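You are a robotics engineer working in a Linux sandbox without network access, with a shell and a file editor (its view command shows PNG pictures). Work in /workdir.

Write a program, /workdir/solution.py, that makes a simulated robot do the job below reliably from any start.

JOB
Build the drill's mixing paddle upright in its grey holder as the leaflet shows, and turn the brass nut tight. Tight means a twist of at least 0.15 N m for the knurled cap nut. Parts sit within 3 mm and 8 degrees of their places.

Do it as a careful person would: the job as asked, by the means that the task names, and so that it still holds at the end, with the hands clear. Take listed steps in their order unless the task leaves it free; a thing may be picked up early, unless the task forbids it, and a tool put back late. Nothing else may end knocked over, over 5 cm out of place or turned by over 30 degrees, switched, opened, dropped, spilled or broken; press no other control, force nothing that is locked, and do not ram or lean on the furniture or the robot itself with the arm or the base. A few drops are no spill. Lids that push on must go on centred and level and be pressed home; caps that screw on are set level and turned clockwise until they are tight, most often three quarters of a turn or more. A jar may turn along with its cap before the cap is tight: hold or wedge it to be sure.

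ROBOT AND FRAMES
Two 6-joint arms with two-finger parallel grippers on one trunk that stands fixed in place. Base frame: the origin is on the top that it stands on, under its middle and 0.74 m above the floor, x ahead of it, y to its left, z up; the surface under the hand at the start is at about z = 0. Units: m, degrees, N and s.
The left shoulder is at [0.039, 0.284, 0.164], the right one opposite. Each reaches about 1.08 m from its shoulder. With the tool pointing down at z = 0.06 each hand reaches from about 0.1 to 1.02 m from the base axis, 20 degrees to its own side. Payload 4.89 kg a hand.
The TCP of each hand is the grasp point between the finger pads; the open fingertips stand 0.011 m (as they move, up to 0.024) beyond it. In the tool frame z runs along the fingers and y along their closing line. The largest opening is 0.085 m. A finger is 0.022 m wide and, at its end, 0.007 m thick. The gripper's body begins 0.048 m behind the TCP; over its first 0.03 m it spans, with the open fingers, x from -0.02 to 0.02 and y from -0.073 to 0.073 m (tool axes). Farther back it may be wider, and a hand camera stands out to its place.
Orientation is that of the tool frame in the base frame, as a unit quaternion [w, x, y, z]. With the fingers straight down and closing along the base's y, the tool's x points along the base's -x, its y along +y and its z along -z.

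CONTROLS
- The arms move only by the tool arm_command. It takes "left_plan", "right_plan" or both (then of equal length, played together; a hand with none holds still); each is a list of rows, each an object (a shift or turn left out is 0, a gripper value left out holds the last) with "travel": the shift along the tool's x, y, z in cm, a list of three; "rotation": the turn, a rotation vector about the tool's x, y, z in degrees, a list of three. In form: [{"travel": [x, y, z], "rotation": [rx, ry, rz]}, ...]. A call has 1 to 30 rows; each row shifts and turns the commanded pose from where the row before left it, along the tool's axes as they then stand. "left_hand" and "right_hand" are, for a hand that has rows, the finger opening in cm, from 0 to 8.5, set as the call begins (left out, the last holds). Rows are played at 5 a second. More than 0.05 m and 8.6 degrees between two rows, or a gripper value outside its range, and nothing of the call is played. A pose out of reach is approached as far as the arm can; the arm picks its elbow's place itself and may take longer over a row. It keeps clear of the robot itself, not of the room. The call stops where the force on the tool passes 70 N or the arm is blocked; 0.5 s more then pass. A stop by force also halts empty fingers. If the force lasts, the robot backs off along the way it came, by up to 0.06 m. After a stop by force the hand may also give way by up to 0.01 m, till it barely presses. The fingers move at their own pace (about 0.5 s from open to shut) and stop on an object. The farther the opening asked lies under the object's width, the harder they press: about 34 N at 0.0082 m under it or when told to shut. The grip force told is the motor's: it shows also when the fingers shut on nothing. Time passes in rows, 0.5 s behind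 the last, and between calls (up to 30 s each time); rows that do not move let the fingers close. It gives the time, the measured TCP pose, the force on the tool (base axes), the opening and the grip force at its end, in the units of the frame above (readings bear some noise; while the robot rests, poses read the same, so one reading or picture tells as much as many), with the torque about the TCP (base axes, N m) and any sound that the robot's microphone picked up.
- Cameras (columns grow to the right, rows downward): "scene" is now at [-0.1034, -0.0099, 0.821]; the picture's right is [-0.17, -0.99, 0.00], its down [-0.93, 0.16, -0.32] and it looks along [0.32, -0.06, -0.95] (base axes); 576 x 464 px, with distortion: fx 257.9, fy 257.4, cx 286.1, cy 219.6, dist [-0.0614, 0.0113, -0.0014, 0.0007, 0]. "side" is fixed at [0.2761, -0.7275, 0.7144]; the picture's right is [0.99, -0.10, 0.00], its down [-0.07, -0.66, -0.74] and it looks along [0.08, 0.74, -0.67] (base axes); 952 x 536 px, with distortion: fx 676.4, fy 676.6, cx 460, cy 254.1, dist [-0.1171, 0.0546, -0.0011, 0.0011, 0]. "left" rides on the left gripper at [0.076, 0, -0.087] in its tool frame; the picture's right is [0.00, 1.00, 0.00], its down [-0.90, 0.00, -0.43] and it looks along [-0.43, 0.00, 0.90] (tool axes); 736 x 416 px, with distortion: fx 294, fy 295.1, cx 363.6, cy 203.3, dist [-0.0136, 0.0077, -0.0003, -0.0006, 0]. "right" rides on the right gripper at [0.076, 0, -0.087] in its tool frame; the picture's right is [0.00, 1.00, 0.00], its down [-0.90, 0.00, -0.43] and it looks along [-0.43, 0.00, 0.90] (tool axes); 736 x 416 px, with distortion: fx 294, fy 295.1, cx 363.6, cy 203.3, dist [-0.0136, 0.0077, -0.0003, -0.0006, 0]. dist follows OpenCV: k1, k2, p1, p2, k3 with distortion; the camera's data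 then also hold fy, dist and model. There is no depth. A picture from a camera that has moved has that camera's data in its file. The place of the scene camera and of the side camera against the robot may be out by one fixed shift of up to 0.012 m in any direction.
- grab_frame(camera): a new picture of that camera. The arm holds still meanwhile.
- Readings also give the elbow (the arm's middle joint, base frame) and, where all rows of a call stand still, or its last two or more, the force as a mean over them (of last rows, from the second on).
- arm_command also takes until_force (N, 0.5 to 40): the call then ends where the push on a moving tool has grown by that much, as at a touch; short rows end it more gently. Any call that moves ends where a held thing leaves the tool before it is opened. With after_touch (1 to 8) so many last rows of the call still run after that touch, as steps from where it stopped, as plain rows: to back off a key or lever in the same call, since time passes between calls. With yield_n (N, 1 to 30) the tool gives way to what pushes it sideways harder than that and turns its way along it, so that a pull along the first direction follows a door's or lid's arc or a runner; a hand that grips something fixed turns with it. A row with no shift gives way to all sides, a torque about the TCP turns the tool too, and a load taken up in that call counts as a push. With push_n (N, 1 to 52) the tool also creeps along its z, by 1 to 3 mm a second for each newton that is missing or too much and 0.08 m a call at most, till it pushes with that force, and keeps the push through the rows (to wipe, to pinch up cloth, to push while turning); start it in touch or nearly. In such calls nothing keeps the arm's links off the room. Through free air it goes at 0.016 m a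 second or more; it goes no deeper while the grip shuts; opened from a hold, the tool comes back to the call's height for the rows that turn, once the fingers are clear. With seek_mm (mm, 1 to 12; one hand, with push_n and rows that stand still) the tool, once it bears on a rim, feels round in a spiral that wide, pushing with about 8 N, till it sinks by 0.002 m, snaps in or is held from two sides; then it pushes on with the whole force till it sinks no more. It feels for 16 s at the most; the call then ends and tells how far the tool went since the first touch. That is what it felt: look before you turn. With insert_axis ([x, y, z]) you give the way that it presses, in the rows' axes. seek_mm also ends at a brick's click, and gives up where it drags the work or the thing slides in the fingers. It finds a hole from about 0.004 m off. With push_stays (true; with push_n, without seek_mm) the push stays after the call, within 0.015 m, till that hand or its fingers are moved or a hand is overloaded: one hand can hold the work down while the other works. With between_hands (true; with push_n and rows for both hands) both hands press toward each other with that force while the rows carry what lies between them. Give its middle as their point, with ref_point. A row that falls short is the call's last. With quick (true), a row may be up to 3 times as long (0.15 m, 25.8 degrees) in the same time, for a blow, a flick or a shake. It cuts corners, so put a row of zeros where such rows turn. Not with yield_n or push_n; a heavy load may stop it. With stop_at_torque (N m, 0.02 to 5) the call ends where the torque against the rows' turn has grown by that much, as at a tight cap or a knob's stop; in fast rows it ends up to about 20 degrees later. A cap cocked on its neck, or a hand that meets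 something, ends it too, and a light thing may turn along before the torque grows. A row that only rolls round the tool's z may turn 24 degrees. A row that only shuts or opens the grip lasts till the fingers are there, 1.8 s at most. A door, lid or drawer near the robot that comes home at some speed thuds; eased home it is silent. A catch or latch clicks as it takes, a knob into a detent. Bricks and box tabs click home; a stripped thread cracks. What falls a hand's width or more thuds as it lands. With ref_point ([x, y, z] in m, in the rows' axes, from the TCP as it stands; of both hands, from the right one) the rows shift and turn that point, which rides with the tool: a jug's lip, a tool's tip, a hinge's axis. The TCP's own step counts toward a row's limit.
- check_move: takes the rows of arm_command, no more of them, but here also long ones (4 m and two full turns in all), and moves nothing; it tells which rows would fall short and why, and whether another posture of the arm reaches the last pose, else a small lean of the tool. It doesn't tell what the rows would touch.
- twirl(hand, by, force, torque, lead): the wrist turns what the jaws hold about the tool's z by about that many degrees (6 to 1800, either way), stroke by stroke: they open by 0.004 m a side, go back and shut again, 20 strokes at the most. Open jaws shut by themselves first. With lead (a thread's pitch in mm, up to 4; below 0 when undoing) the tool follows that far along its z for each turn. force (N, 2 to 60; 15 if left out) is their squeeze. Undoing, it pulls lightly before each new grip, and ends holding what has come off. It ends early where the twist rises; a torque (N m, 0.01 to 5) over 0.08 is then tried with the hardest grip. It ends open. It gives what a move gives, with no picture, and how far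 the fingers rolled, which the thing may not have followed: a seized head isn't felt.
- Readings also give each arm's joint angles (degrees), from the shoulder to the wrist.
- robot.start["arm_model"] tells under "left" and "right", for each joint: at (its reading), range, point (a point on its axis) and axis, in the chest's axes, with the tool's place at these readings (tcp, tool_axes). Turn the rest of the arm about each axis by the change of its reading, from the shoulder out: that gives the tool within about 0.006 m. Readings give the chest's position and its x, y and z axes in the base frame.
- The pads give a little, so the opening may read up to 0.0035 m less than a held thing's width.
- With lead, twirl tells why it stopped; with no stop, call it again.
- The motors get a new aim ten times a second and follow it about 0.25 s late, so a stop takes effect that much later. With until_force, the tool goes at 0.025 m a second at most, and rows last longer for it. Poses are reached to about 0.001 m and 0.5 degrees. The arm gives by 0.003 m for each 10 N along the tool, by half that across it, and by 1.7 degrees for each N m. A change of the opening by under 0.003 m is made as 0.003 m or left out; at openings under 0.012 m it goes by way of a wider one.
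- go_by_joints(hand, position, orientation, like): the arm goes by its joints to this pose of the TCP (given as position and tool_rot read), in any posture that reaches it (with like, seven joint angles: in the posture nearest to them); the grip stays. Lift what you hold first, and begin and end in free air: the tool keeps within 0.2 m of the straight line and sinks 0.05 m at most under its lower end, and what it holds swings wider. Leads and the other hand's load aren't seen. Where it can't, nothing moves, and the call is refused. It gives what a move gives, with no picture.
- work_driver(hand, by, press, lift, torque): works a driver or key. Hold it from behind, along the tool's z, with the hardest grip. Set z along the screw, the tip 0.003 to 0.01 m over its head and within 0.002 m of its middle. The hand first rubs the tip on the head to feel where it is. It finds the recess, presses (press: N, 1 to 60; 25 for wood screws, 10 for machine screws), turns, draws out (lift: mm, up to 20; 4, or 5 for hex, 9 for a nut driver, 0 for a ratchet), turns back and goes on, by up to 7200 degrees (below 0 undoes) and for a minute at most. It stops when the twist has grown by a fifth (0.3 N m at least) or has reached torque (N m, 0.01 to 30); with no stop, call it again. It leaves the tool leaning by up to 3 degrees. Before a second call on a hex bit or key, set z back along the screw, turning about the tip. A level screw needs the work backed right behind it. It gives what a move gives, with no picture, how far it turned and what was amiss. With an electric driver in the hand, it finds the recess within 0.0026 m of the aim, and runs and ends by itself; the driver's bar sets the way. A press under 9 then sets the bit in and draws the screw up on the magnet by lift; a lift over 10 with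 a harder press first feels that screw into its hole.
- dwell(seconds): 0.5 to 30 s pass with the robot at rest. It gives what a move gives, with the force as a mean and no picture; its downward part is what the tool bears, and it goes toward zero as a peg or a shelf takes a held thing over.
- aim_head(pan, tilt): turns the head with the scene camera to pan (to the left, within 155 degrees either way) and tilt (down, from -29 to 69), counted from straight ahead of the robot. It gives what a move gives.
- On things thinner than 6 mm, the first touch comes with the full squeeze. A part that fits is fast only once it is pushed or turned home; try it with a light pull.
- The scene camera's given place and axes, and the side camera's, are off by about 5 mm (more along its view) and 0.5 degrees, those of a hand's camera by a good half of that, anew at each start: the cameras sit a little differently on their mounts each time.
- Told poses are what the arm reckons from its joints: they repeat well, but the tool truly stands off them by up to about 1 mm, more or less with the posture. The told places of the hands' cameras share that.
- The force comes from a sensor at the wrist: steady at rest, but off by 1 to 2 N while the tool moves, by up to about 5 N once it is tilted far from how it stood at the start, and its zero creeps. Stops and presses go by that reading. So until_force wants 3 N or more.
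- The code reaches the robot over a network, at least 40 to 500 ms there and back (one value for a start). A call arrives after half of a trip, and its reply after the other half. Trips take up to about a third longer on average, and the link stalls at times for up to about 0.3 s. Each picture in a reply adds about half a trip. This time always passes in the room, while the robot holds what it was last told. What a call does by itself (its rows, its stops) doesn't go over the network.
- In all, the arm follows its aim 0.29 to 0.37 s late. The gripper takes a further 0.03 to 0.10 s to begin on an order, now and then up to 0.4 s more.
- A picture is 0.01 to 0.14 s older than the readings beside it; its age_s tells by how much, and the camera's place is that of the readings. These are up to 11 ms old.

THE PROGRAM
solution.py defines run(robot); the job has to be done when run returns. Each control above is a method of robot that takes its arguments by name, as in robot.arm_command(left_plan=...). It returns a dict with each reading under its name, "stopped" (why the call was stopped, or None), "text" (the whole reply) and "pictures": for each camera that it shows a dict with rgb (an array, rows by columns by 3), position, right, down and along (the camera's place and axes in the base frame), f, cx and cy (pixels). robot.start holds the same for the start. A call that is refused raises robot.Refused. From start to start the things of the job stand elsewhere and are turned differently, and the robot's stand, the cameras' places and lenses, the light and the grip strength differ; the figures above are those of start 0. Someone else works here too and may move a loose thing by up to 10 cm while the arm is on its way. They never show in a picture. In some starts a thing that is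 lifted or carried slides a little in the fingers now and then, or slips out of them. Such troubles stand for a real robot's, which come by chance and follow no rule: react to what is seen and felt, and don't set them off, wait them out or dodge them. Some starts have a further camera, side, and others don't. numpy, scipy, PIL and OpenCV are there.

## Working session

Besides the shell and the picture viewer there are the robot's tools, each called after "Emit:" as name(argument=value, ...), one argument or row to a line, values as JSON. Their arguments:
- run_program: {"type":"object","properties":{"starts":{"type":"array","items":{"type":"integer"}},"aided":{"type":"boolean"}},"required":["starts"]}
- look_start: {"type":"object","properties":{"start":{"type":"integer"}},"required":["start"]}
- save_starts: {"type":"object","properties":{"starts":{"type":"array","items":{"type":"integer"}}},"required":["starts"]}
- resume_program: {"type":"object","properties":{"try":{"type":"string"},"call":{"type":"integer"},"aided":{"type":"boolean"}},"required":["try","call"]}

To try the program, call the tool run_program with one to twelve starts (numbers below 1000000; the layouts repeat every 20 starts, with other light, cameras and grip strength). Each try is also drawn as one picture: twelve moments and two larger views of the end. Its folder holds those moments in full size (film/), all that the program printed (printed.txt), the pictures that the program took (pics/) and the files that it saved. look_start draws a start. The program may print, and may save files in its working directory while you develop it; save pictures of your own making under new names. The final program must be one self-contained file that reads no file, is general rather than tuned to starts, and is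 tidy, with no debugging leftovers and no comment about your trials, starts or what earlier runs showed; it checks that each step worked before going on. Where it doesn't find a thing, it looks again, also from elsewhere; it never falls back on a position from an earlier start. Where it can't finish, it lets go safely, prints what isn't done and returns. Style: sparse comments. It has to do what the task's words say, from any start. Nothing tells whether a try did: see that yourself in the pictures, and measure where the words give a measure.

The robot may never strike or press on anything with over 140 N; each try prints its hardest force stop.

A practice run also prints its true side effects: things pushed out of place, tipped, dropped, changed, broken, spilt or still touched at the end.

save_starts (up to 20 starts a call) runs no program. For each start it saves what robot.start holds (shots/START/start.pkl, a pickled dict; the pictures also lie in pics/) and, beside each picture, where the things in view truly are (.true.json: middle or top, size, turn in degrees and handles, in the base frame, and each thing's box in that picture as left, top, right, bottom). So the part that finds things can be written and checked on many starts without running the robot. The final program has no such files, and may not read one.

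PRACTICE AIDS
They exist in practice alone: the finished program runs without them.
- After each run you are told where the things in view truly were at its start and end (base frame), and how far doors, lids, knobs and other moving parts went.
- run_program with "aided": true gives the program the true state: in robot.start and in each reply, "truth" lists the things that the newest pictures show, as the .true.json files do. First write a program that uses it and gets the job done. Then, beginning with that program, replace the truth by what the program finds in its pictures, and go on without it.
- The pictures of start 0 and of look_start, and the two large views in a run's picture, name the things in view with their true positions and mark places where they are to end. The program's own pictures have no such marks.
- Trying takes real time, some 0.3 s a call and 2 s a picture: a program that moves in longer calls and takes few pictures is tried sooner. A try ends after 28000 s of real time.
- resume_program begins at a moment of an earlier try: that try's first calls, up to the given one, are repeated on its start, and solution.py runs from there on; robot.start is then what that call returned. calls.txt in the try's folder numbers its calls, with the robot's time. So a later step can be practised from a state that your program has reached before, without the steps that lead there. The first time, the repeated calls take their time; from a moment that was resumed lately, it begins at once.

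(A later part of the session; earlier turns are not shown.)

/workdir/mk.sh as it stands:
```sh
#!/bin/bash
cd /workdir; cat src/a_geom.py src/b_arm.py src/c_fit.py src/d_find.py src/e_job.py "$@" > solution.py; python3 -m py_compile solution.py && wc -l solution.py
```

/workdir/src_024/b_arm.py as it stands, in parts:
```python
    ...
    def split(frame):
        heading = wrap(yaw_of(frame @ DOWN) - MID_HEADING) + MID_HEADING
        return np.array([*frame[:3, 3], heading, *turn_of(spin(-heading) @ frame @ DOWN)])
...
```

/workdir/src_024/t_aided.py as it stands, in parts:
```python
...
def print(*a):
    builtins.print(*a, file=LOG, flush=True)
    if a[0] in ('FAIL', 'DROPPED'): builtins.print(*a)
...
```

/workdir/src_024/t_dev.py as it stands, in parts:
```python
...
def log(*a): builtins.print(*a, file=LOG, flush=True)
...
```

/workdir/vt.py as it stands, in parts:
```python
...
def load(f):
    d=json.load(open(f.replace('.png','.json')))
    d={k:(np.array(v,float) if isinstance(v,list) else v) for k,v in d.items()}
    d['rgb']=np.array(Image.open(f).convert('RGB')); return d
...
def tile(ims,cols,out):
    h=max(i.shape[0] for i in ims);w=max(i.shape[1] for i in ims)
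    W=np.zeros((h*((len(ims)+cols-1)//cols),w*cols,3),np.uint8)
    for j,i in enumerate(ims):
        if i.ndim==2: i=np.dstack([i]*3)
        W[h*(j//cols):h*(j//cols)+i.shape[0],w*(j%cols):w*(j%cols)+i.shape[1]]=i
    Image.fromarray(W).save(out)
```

```bash
cd /workdir && cat > t39.py <<'EOF'
import pickle, numpy as np, cv2, sys
from vt import tile
np.set_printoptions(suppress=True,precision=2,linewidth=200)
K=list(range(100,200)); F=[]; I={}
for k in K:
    s=pickle.load(open(f'shots/{k}/start.pkl','rb')); p=s['pictures']['right']; im=np.asarray(p['rgb'],np.float32); I[k]=im.astype(np.uint8)
    g=im.mean(2); top=im[:200].reshape(-1,3); lg=np.log(top+8)
    hp=g-cv2.GaussianBlur(g,(0,0),1.0); noise=np.median(np.abs(hp[:200]))/np.median(g[:200])
    a=cv2.GaussianBlur(g,(0,0),0.7); b=cv2.GaussianBlur(g,(0,0),2.5)
    gr=lambda x:np.hypot(cv2.Sobel(x,-1,1,0),cv2.Sobel(x,-1,0,1))[250:]
    sharp=np.percentile(gr(a),99.5)/np.percentile(gr(b),99.5)
    F.append([np.median(lg.mean(1)),np.median(lg[:,0]-lg[:,1]),np.median(lg[:,2]-lg[:,1]),noise*100,sharp,(top.max(1)>250).mean(),p['f'],p['cy'],s['right_position'][0],s['right_position'][2]])
F=np.array(F)
for j,n in enumerate('light red blue noise sharp sat f cy x z'.split()):
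    o=np.argsort(F[:,j]); print(n,F[o[[0,10,50,90,99]],j],[K[i] for i in o[:3]],[K[i] for i in o[-3:]])
pickle.dump((K,F),open('ext.pkl','wb'))
EOF
python3 t39.py
```

```text
light [4.52 4.67 4.83 5.02 5.37] [184, 160, 161] [183, 129, 123]
red [0.02 0.1  0.17 0.23 0.29] [127, 148, 123] [161, 111, 120]
blue [-0.42 -0.37 -0.3  -0.14 -0.01] [125, 161, 111] [107, 127, 148]
noise [0.18 0.37 0.57 0.98 1.27] [123, 183, 157] [176, 195, 105]
sharp [1.8  1.89 2.16 2.37 3.13] [188, 144, 140] [187, 169, 189]
sat [0.   0.   0.   0.15 0.47] [101, 102, 103] [165, 174, 123]
f [294. 294. 294. 294. 294.] [100, 101, 102] [197, 198, 199]
cy [203.3 203.3 203.3 203.3 203.3] [100, 101, 102] [197, 198, 199]
x [0.38 0.47 0.55 0.63 0.68] [109, 167, 187] [191, 152, 160]
z [0.25 0.26 0.3  0.34 0.36] [126, 102, 161] [108, 189, 171]
```

```bash
cd /workdir && python3 - <<'EOF'
import pickle, numpy as np, cv2
from vt import tile
ks=[184,160,161,183,129,123,127,148,111,120,125,107,176,195,105,188,144,140,165,174]
ims=[]
for k in ks:
    im=cv2.resize(np.asarray(pickle.load(open(f'shots/{k}/start.pkl','rb'))['pictures']['right']['rgb'],np.uint8),(368,208),interpolation=cv2.INTER_AREA)
    cv2.putText(im,str(k),(150,200),0,0.7,(255,0,0),2); ims.append(im)
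tile(ims,4,'v/a.png')
EOF
./mk.sh src/t_dev.py
```

```text
1418 solution.py
```

View /workdir/v/a.png

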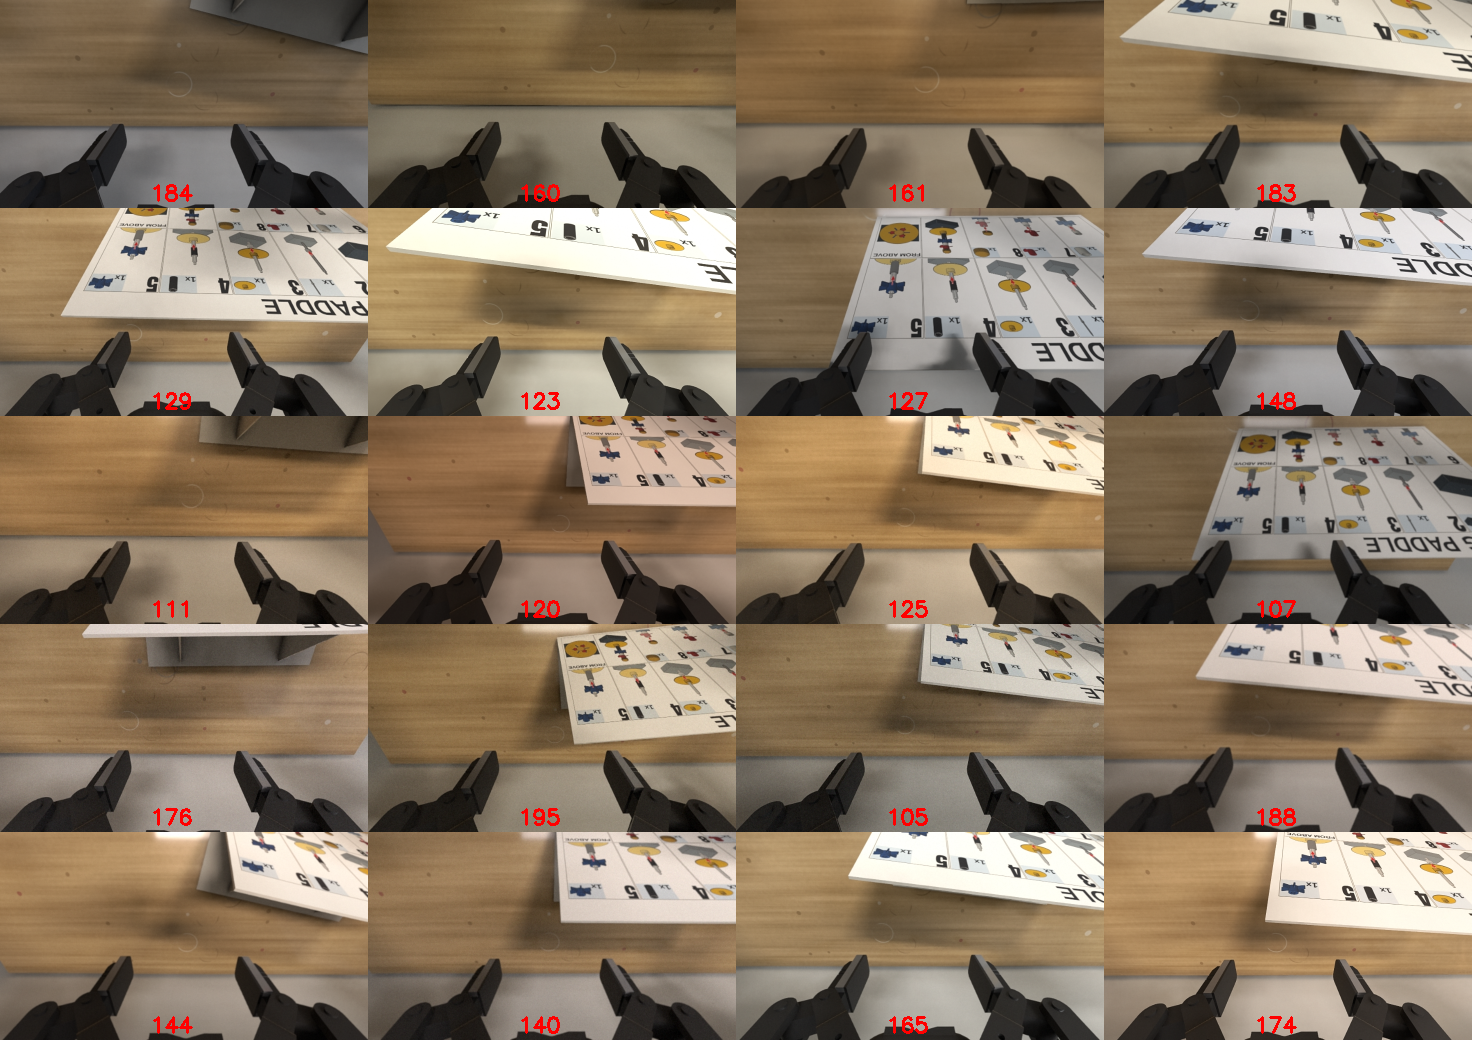

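```bash
cd /workdir && ls && cat mk.sh && wc -l src/*.py && ./mk.sh src/t_dev.py && wc -l solution.py
```

```text
__pycache__
base_x.py
data.py
dev.py
dr.sh
e1.py
e2.py
e3.py
e4.py
e5.py
e6.py
e7.py
e8.py
e9.py
ed.py
ev.py
ext.pkl
fb.pkl
kin_x.py
mk.sh
mont.py
mounts.pkl
pics
runs
shots
solution.py
src
src_017
src_018
src_024
start0
t1.py
t10.py
t11.py
t12.py
t13.py
t14.py
t15.py
t16.py
t17.py
t18.py
t19.py
t2.py
t20.py
t21.py
t22.py
t23.py
t24.py
t25.py
t26.py
t27.py
t28.py
t29.py
t3.py
t30.py
t31.py
t32.py
t33.py
t34.py
t35.py
t36.py
t37.py
t38.py
t39.py
t4.py
t5.py
t6.py
t7.py
t8.py
t9.py
v
vt.py
#!/bin/bash
cd /workdir; cat src/a_geom.py src/b_arm.py src/c_fit.py src/d_find.py src/e_job.py "$@" > solution.py; python3 -m py_compile solution.py && wc -l solution.py
  225 src/a_geom.py
  137 src/b_arm.py
  145 src/c_fit.py
  350 src/d_find.py
  504 src/e_job.py
  131 src/t_aided.py
   57 src/t_dev.py
   18 src/t_drop.py
   18 src/t_rain.py
   13 src/t_shaft.py
    5 src/t_six.py
 1603 total
1418 solution.py
1418 solution.py
```

```bash
cd /workdir && cat src/a_*.py src/b_*.py
```

```text
"""Builds the mixing paddle in its holder with the right arm and its hand camera."""
import heapq
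from contextlib import suppress
from itertools import chain, islice, product

import cv2
import numpy as np
from scipy.spatial import ConvexHull
from scipy.spatial.transform import Rotation

MM = 0.001
UP = np.array([0.0, 0.0, 1.0])


class Failure(Exception):
    pass


# ---------------------------------------------------------------- poses (4 x 4, m, degrees)

def pose(position=(0, 0, 0), turn=(0, 0, 0)):
    out = np.eye(4)
    out[:3, :3] = cv2.Rodrigues(np.radians(np.array(turn, float)))[0]
    out[:3, 3] = position
    return out


def shift(x=0.0, y=0.0, z=0.0):
    return pose((x, y, z))


def spin(degrees):
    return pose(turn=(0, 0, degrees))


def pitch(degrees):
    return pose(turn=(0, degrees, 0))


DOWN = pitch(180)
inv = np.linalg.inv
norm = np.linalg.norm


def apply(frame, points):
    return points @ frame[:3, :3].T + frame[:3, 3]


def turn_of(frame):
    return Rotation.from_matrix(frame[:3, :3]).as_rotvec(degrees=True)


def yaw_of(frame):
    return np.degrees(np.arctan2(frame[1, 0] - frame[0, 1], frame[0, 0] + frame[1, 1]))


def tilt_of(frame):
    return np.degrees(np.arccos(np.clip(frame[2, 2], -1, 1)))


def slant_of(tool):
    return tilt_of(tool @ DOWN)


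def is_lying(frame):
    return 55 < tilt_of(frame) < 135


def wrap(degrees, period=360):
    return (degrees + period / 2) % period - period / 2


def at_height(frame, z):
    return shift(z=z - frame[2, 3]) @ frame


def differ(one, two, distance, angle):
    change = inv(one) @ two
    return norm(change[:3, 3]) > distance or norm(turn_of(change)) > angle


def upright(frame, z):
    return pose((frame[0, 3], frame[1, 3], z), (0, 0, yaw_of(frame)))


# ---------------------------------------------------------------- shapes (given in mm)

def ring(radius, z, sides=32):
    angles = (np.arange(sides) + 0.5) * 2 * np.pi / sides
    return np.stack([radius * np.cos(angles), radius * np.sin(angles), np.full(sides, z)], 1)


def hexagon(across_flats, z):
    return ring(across_flats / np.sqrt(3), z, 6)


def cylinder(radius, low, high, sides=32):
    return np.vstack([ring(radius, low, sides), ring(radius, high, sides)])


def box(xs, ys, zs):
    return np.array([(x, y, z) for x in xs for y in ys for z in zs], float)


def planes_of(corners):
    return np.unique(ConvexHull(corners).equations.round(7), axis=0)


def spread(a, b, spacing):
    count = max(1, round(norm(b - a) / spacing))
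    return a + (b - a) * ((np.arange(count) + 0.5) / count)[:, None]


class Solids:
    """Convex bodies, each given by its planes."""

    def __init__(self, bodies):
        self.bodies = list(bodies)
        self.planes = np.vstack(self.bodies)
        self.starts = np.cumsum([0] + [len(body) for body in self.bodies[:-1]])

    def placed(self, frame):
        back = inv(frame)
        return [body @ back for body in self.bodies]

    def distance(self, points):
        heights = points @ self.planes[:, :3].T + self.planes[:, 3]
        return np.maximum.reduceat(heights, self.starts, 1).min(1)

    def tops(self, points):
        """The heights at which plumb lines through the points meet a body, or else the table."""
        rates = self.planes[:, 2] + 1e-12
        cross = -(points[:, :2] @ self.planes[:, :2].T + self.planes[:, 3]) / rates
        top = np.minimum.reduceat(np.where(rates > 0, cross, 1), self.starts, 1)
        bottom = np.maximum.reduceat(np.where(rates < 0, cross, 0), self.starts, 1)
        return np.where(top > bottom, top, 0).max(1).round(4)

    def hide(self, points, eye):
        heights = points @ self.planes[:, :3].T + self.planes[:, 3] + 0.15 * MM
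        rates = (eye - points) @ self.planes[:, :3].T + 1e-12
        cross = -heights / rates
        enter = np.maximum.reduceat(np.where(rates < 0, cross, 0), self.starts, 1)
        leave = np.minimum.reduceat(np.where(rates > 0, cross, 1), self.starts, 1)
        return (leave > np.maximum(enter, 0)).any(1)


class Shape:
    """Convex bodies plus the mouths of bores, sampled along every edge that can show in a picture."""

    def __init__(self, bodies, mouths=(), spacing=1.5):
        self.corners = [np.array(body) * MM for body in bodies]
        self.solids = Solids(planes_of(corners) for corners in self.corners)
        edges = []
        for corners in self.corners:
            hull = ConvexHull(corners)
            for face, others in enumerate(hull.neighbors):
                for k, other in enumerate(others):
                    one, two = hull.equations[[face, other], :3]
                    if face < other and one @ two < 0.9999:
                        edges.append((*corners[np.delete(hull.simplices[face], k)], one, two, one @ two < 0.85))
        for mouth, facing in mouths:
            for a, b in zip(mouth * MM, np.roll(mouth, 1, 0) * MM):
                edges.append((a, b, UP * facing, UP * facing, True))
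        rows = [(*point, *(b - a) / norm(b - a), *one, *two, sharp)
                for a, b, one, two, sharp in edges for point in spread(a, b, spacing * MM)]
        self.points, self.tangents, self.one, self.two, sharp = np.split(np.array(rows), [3, 6, 9, 12], 1)
        self.sharp = sharp[:, 0] > 0

    def hulls(self, frame):
        return [apply(frame, corners) for corners in self.corners]

    def edges(self, eye):
        """The edge points and their tangents that an eye, given in the shape's frame, sees."""
        sight = eye - self.points
        one, two = (sight * self.one).sum(1) > 0, (sight * self.two).sum(1) > 0
        seen = np.flatnonzero((one != two) | (one & self.sharp))
        seen = seen[~self.solids.hide(self.points[seen], eye)]
        return self.points[seen], self.tangents[seen]


def around(body, count):
    return [apply(spin(360 * k / count), body) for k in range(count)]


def bore(outline, size, height):
    return [(outline(size, height), 1), (outline(size, 0), -1)]


class Part:
    """The shape's first body is the hub, gripped over bite from its top; seat is its foot's height when built in."""

    def __init__(self, name, shape, height, hub, bite, seat, period=None):
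        self.name, self.shape, self.period = name, shape, period
        self.height, self.hub, self.bite, self.seat = height * MM, hub * MM, bite * MM, seat * MM
        self.radius = norm(np.vstack(shape.corners)[:, :2], axis=1).max()

    def middle(self, frame):
        return shift(*apply(frame, UP * self.height / 2))


PROPELLER_BLADE = apply(pose((0, 0, 7), (33, 0, 0)), np.vstack(
    [box((radius,), (-half, half), (-0.9, 0.9)) for radius, half in ((9, 4.8), (19.4, 8.7), (23.1, 3.8))]))
SHAFT = Part('shaft', Shape([np.vstack([hexagon(10, 0), hexagon(10, 200)]), cylinder(11, 52, 68),
                             cylinder(2.5, 200, 213, 16)], spacing=2.5), 213, 10, 54, 5, 60)
GUARD = Part('splash guard', Shape([cylinder(12, 2.5, 22), cylinder(50, 0, 2.5, 96)], bore(ring, 6.15, 22)),
             22, 24, 16, 73)
LONG_SPACER = Part('long spacer', Shape([cylinder(9, 0, 45)], bore(ring, 6.15, 45)), 45, 18, 22, 95)
TURBINE = Part('turbine', Shape([cylinder(10.5, 0, 24), *around(box((9, 27), (-1.2, 1.2), (0, 13)), 6)],
                                bore(hexagon, 10.5, 24)), 24, 21, 9, 140, 60)
SHORT_SPACER = Part('short spacer', Shape([cylinder(9, 0, 20)], bore(ring, 6.15, 20)), 20, 18, 15, 164)
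PROPELLER = Part('propeller', Shape([cylinder(10.5, 0, 24), *around(PROPELLER_BLADE, 3)],
                                    bore(hexagon, 10.5, 24)), 24, 21, 9, 184, 120)
NUT = Part('cap nut', Shape([np.vstack([cylinder(12.75, 0, 12.4), ring(7.7, 18)])]), 18, 26, 15, 209)
PARTS = [SHAFT, GUARD, LONG_SPACER, TURBINE, SHORT_SPACER, PROPELLER, NUT]
SPACERS, BLADED = (LONG_SPACER, SHORT_SPACER), (TURBINE, PROPELLER)

HOLDER = Shape([box((-50, 50), (-40, 40), (0, 37))], [(hexagon(10.8, 37), 1)], 2.5)
PLATE = Shape([box((-100, 100), (-140, 140), (0, 8))], spacing=4)
STAND = Shape([box((35, 75), (-125, -85), (8, 40))])
PEGS = Shape([cylinder(3.5, 8, 20, 16) + (x, -30, 0) for x in (60, -5)])
BOARD = Shape([body / MM for shape in (PLATE, STAND, PEGS) for body in shape.corners], spacing=4)
IN_STAND = pose((0.055, -0.105, 0.008), (0, 0, 90))
LEAFLET = Shape([np.vstack([box((0, 193), (-210, 210), (0,)), box((135,), (-210, 210), (265,))])], spacing=6)
HOLDER_TOP, SHAFT_TOP = 37 * MM, SHAFT.seat + SHAFT.height

# ---------------------------------------------------------------- the robot

RIGHT_BASE, LEFT_BASE = np.array([0.06, -0.42, 0.164]), np.array([0.06, 0.42, 0.164])
ROBOT = Shape([cylinder(48, 0, 90, 16), box((-110, 75), (-27, 27), (88, 112)),
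               np.vstack([ring(22, 110, 8), ring(22, 800, 8) - (160, 0, 0)]),
               cylinder(82, 0, 250, 16) + (60, 420, 0), cylinder(82, 0, 250, 16) + (60, -420, 0)], spacing=100)
FINGERTIP, PALM = 23.5 * MM, 46 * MM
MID_HEADING = 50
TRAVEL_Z, CEILING = 0.30, 0.34


def filled(xs, ys, zs, spacing):
    axes = [np.linspace(*ends, 2 + int((ends[1] - ends[0]) / spacing)) for ends in (xs, ys, zs)]
    return box(*axes) * MM


def hand_boxes(opening):
    """The gripper and its camera in the tool frame, as (x, y, z) ranges in mm."""
    half = opening / 2 / MM
    finger = [((-11.5, 11.5), (half, half + 8), (8, 23.5)), ((-14, 14), (half, half + 18), (-15, 8)),
              ((-20, 20), (half, min(half + 38, 73)), (-40, -15)), ((-20, 20), (0, 73), (-85, -40))]
    other = [(xs, (-ys[1], -ys[0]), zs) for xs, ys, zs in finger]
    return finger + other + [((-62, 100), (-20, 20), (-120, -75)), ((-40, 40), (-42, 42), (-190, -80))]


def hand_points(opening):
    return np.vstack([filled(*ranges, 6 if ranges[2][0] > -20 else 16) for ranges in hand_boxes(opening)])


def right_arm_links(tool):
    """Balls (centres, radii) along the right arm for a tool pose, or None if the posture is awkward."""
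    along = tool[:3, 2]
    wrist = tool[:3, 3] - 0.242 * along
    out = wrist - RIGHT_BASE
    if np.hypot(*out[:2]) < 0.2:
        return None
    swing = np.arctan2(out[1], out[0]) - np.arcsin(0.134 / np.hypot(*out[:2]))
    ahead, side = np.array([np.cos(swing), np.sin(swing), 0]), np.array([-np.sin(swing), np.cos(swing), 0])
    back = np.cross(side, along)
    if norm(back) < 0.4:
        return None
    back /= norm(back)
    middle = wrist + 0.1 * back
    first = middle - 0.127 * side
    reach, rise = (first - RIGHT_BASE) @ ahead, first[2] - RIGHT_BASE[2]
    bend = np.arccos(np.clip((reach ** 2 + rise ** 2 - 0.425 ** 2 - 0.392 ** 2) / (2 * 0.425 * 0.392), -1, 1))
    roll = np.arctan2(-tool[:3, 1] @ back, tool[:3, 0] @ back)
    if not 15 < np.degrees(bend) < 160 or abs(np.degrees(roll)) > 160:
        return None
    lift = np.arctan2(rise, reach) + np.arctan2(0.392 * np.sin(bend), 0.425 + 0.392 * np.cos(bend))
    elbow = RIGHT_BASE + 0.425 * (np.cos(lift) * ahead + np.sin(lift) * UP)
    links = [(wrist + 0.07 * along, wrist - 0.02 * along, 0.05), (wrist, middle + 0.02 * back, 0.05),
             (middle, first, 0.055), (first + 0.055 * (first - elbow), elbow, 0.064)]
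    balls = np.array([(*centre, radius) for a, b, radius in links for centre in spread(a, b, 0.02)])
    return balls[:, :3], balls[:, 3]


def between(a, b, step, turn):
    """Poses from a to b; the heading never passes the far side, where the wrist's range ends."""
    def split(frame):
        heading = wrap(yaw_of(frame @ DOWN) - MID_HEADING) + MID_HEADING
        return np.array([*frame[:3, 3], heading, *turn_of(spin(-heading) @ frame @ DOWN)])
    start, change = split(a), split(b) - split(a)
    count = max(1, int(np.ceil(max(norm(change[:3]) / step, (abs(change[3]) + norm(change[4:])) / turn))))
    states = [start + change * (k + 1) / count for k in range(count)]
    return [shift(*state[:3]) @ spin(state[3]) @ pose(turn=state[4:]) @ DOWN for state in states]


class Arm:
    def __init__(self, robot, side):
        self.robot, self.side, self.reply = robot, side, robot.start
        self.aim, self.aim_known = self.tool, False

    def read(self, name):
        return self.reply[f'{self.side}_{name}']

    @property
    def tool(self):
        w, x, y, z = self.read('tool_rot')
        return pose(self.read('position'), Rotation.from_quat([x, y, z, w]).as_rotvec(degrees=True))

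    def rows(self, goals, step, turn):
        frames = [self.aim]
        for goal in goals:
            frames += between(frames[-1], goal, step, turn)
        steps = [inv(a) @ b for a, b in zip(frames, frames[1:])]
        return [{'travel': (s[:3, 3] * 100).tolist(), 'rotation': turn_of(s).tolist()} for s in steps]

    def reaches(self, *goals):
        try:
            reply = self.robot.check_move(**{f'{self.side}_plan': self.rows(goals, 0.3, 60)})
        except self.robot.Refused:
            return False
        return 'every row is in reach' in reply['text']

    def move(self, *goals, step=0.045, turn=8, opening=None, **options):
        """Goes through the goals; tells whether it ran without a stop."""
        rows = self.rows(goals, step, turn)
        if opening is not None:
            options[f'{self.side}_hand'] = opening * 100
        for first in range(0, len(rows), 30):
            self.reply = self.robot.arm_command(**{f'{self.side}_plan': rows[first:first + 30]}, **options)
            if self.reply['stopped']:
                break
        free = not (self.reply['stopped'] or 'push_n' in options)
        arrived = free and self.aim_known and not differ(goals[-1], self.tool, 1.2 * MM, 0.8)
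        self.aim, self.aim_known = goals[-1] if arrived else self.tool, free
        return not self.reply['stopped']

    def go(self, *goals, **options):
        if not self.move(*goals, **options) or differ(goals[-1], self.tool, 8 * MM, 4):
            raise Failure(f'the {self.side} arm was held up: {self.reply["stopped"] or "out of reach"}')

    def settle(self, goal):
        self.go(goal)
        for _ in range(2):
            if differ(goal, self.tool, 0.7 * MM, 0.5):
                self.aim = self.tool
                self.go(goal)

    def fingers(self, opening):
        self.move(self.aim, self.aim, opening=opening)

    @property
    def laden(self):
        return self.read('opening') > 2 * MM

    def holds(self, part):
        return -3.5 * MM < self.read('opening') - part.hub < 2.5 * MM

    def weigh(self):
        return -self.robot.dwell(seconds=1.0)[f'{self.side}_wrist_force'][2]

    def twirl(self, **options):
        self.reply = self.robot.twirl(hand=self.side, **options)
        self.aim, self.aim_known = self.tool, False
        return self.reply['text']
```

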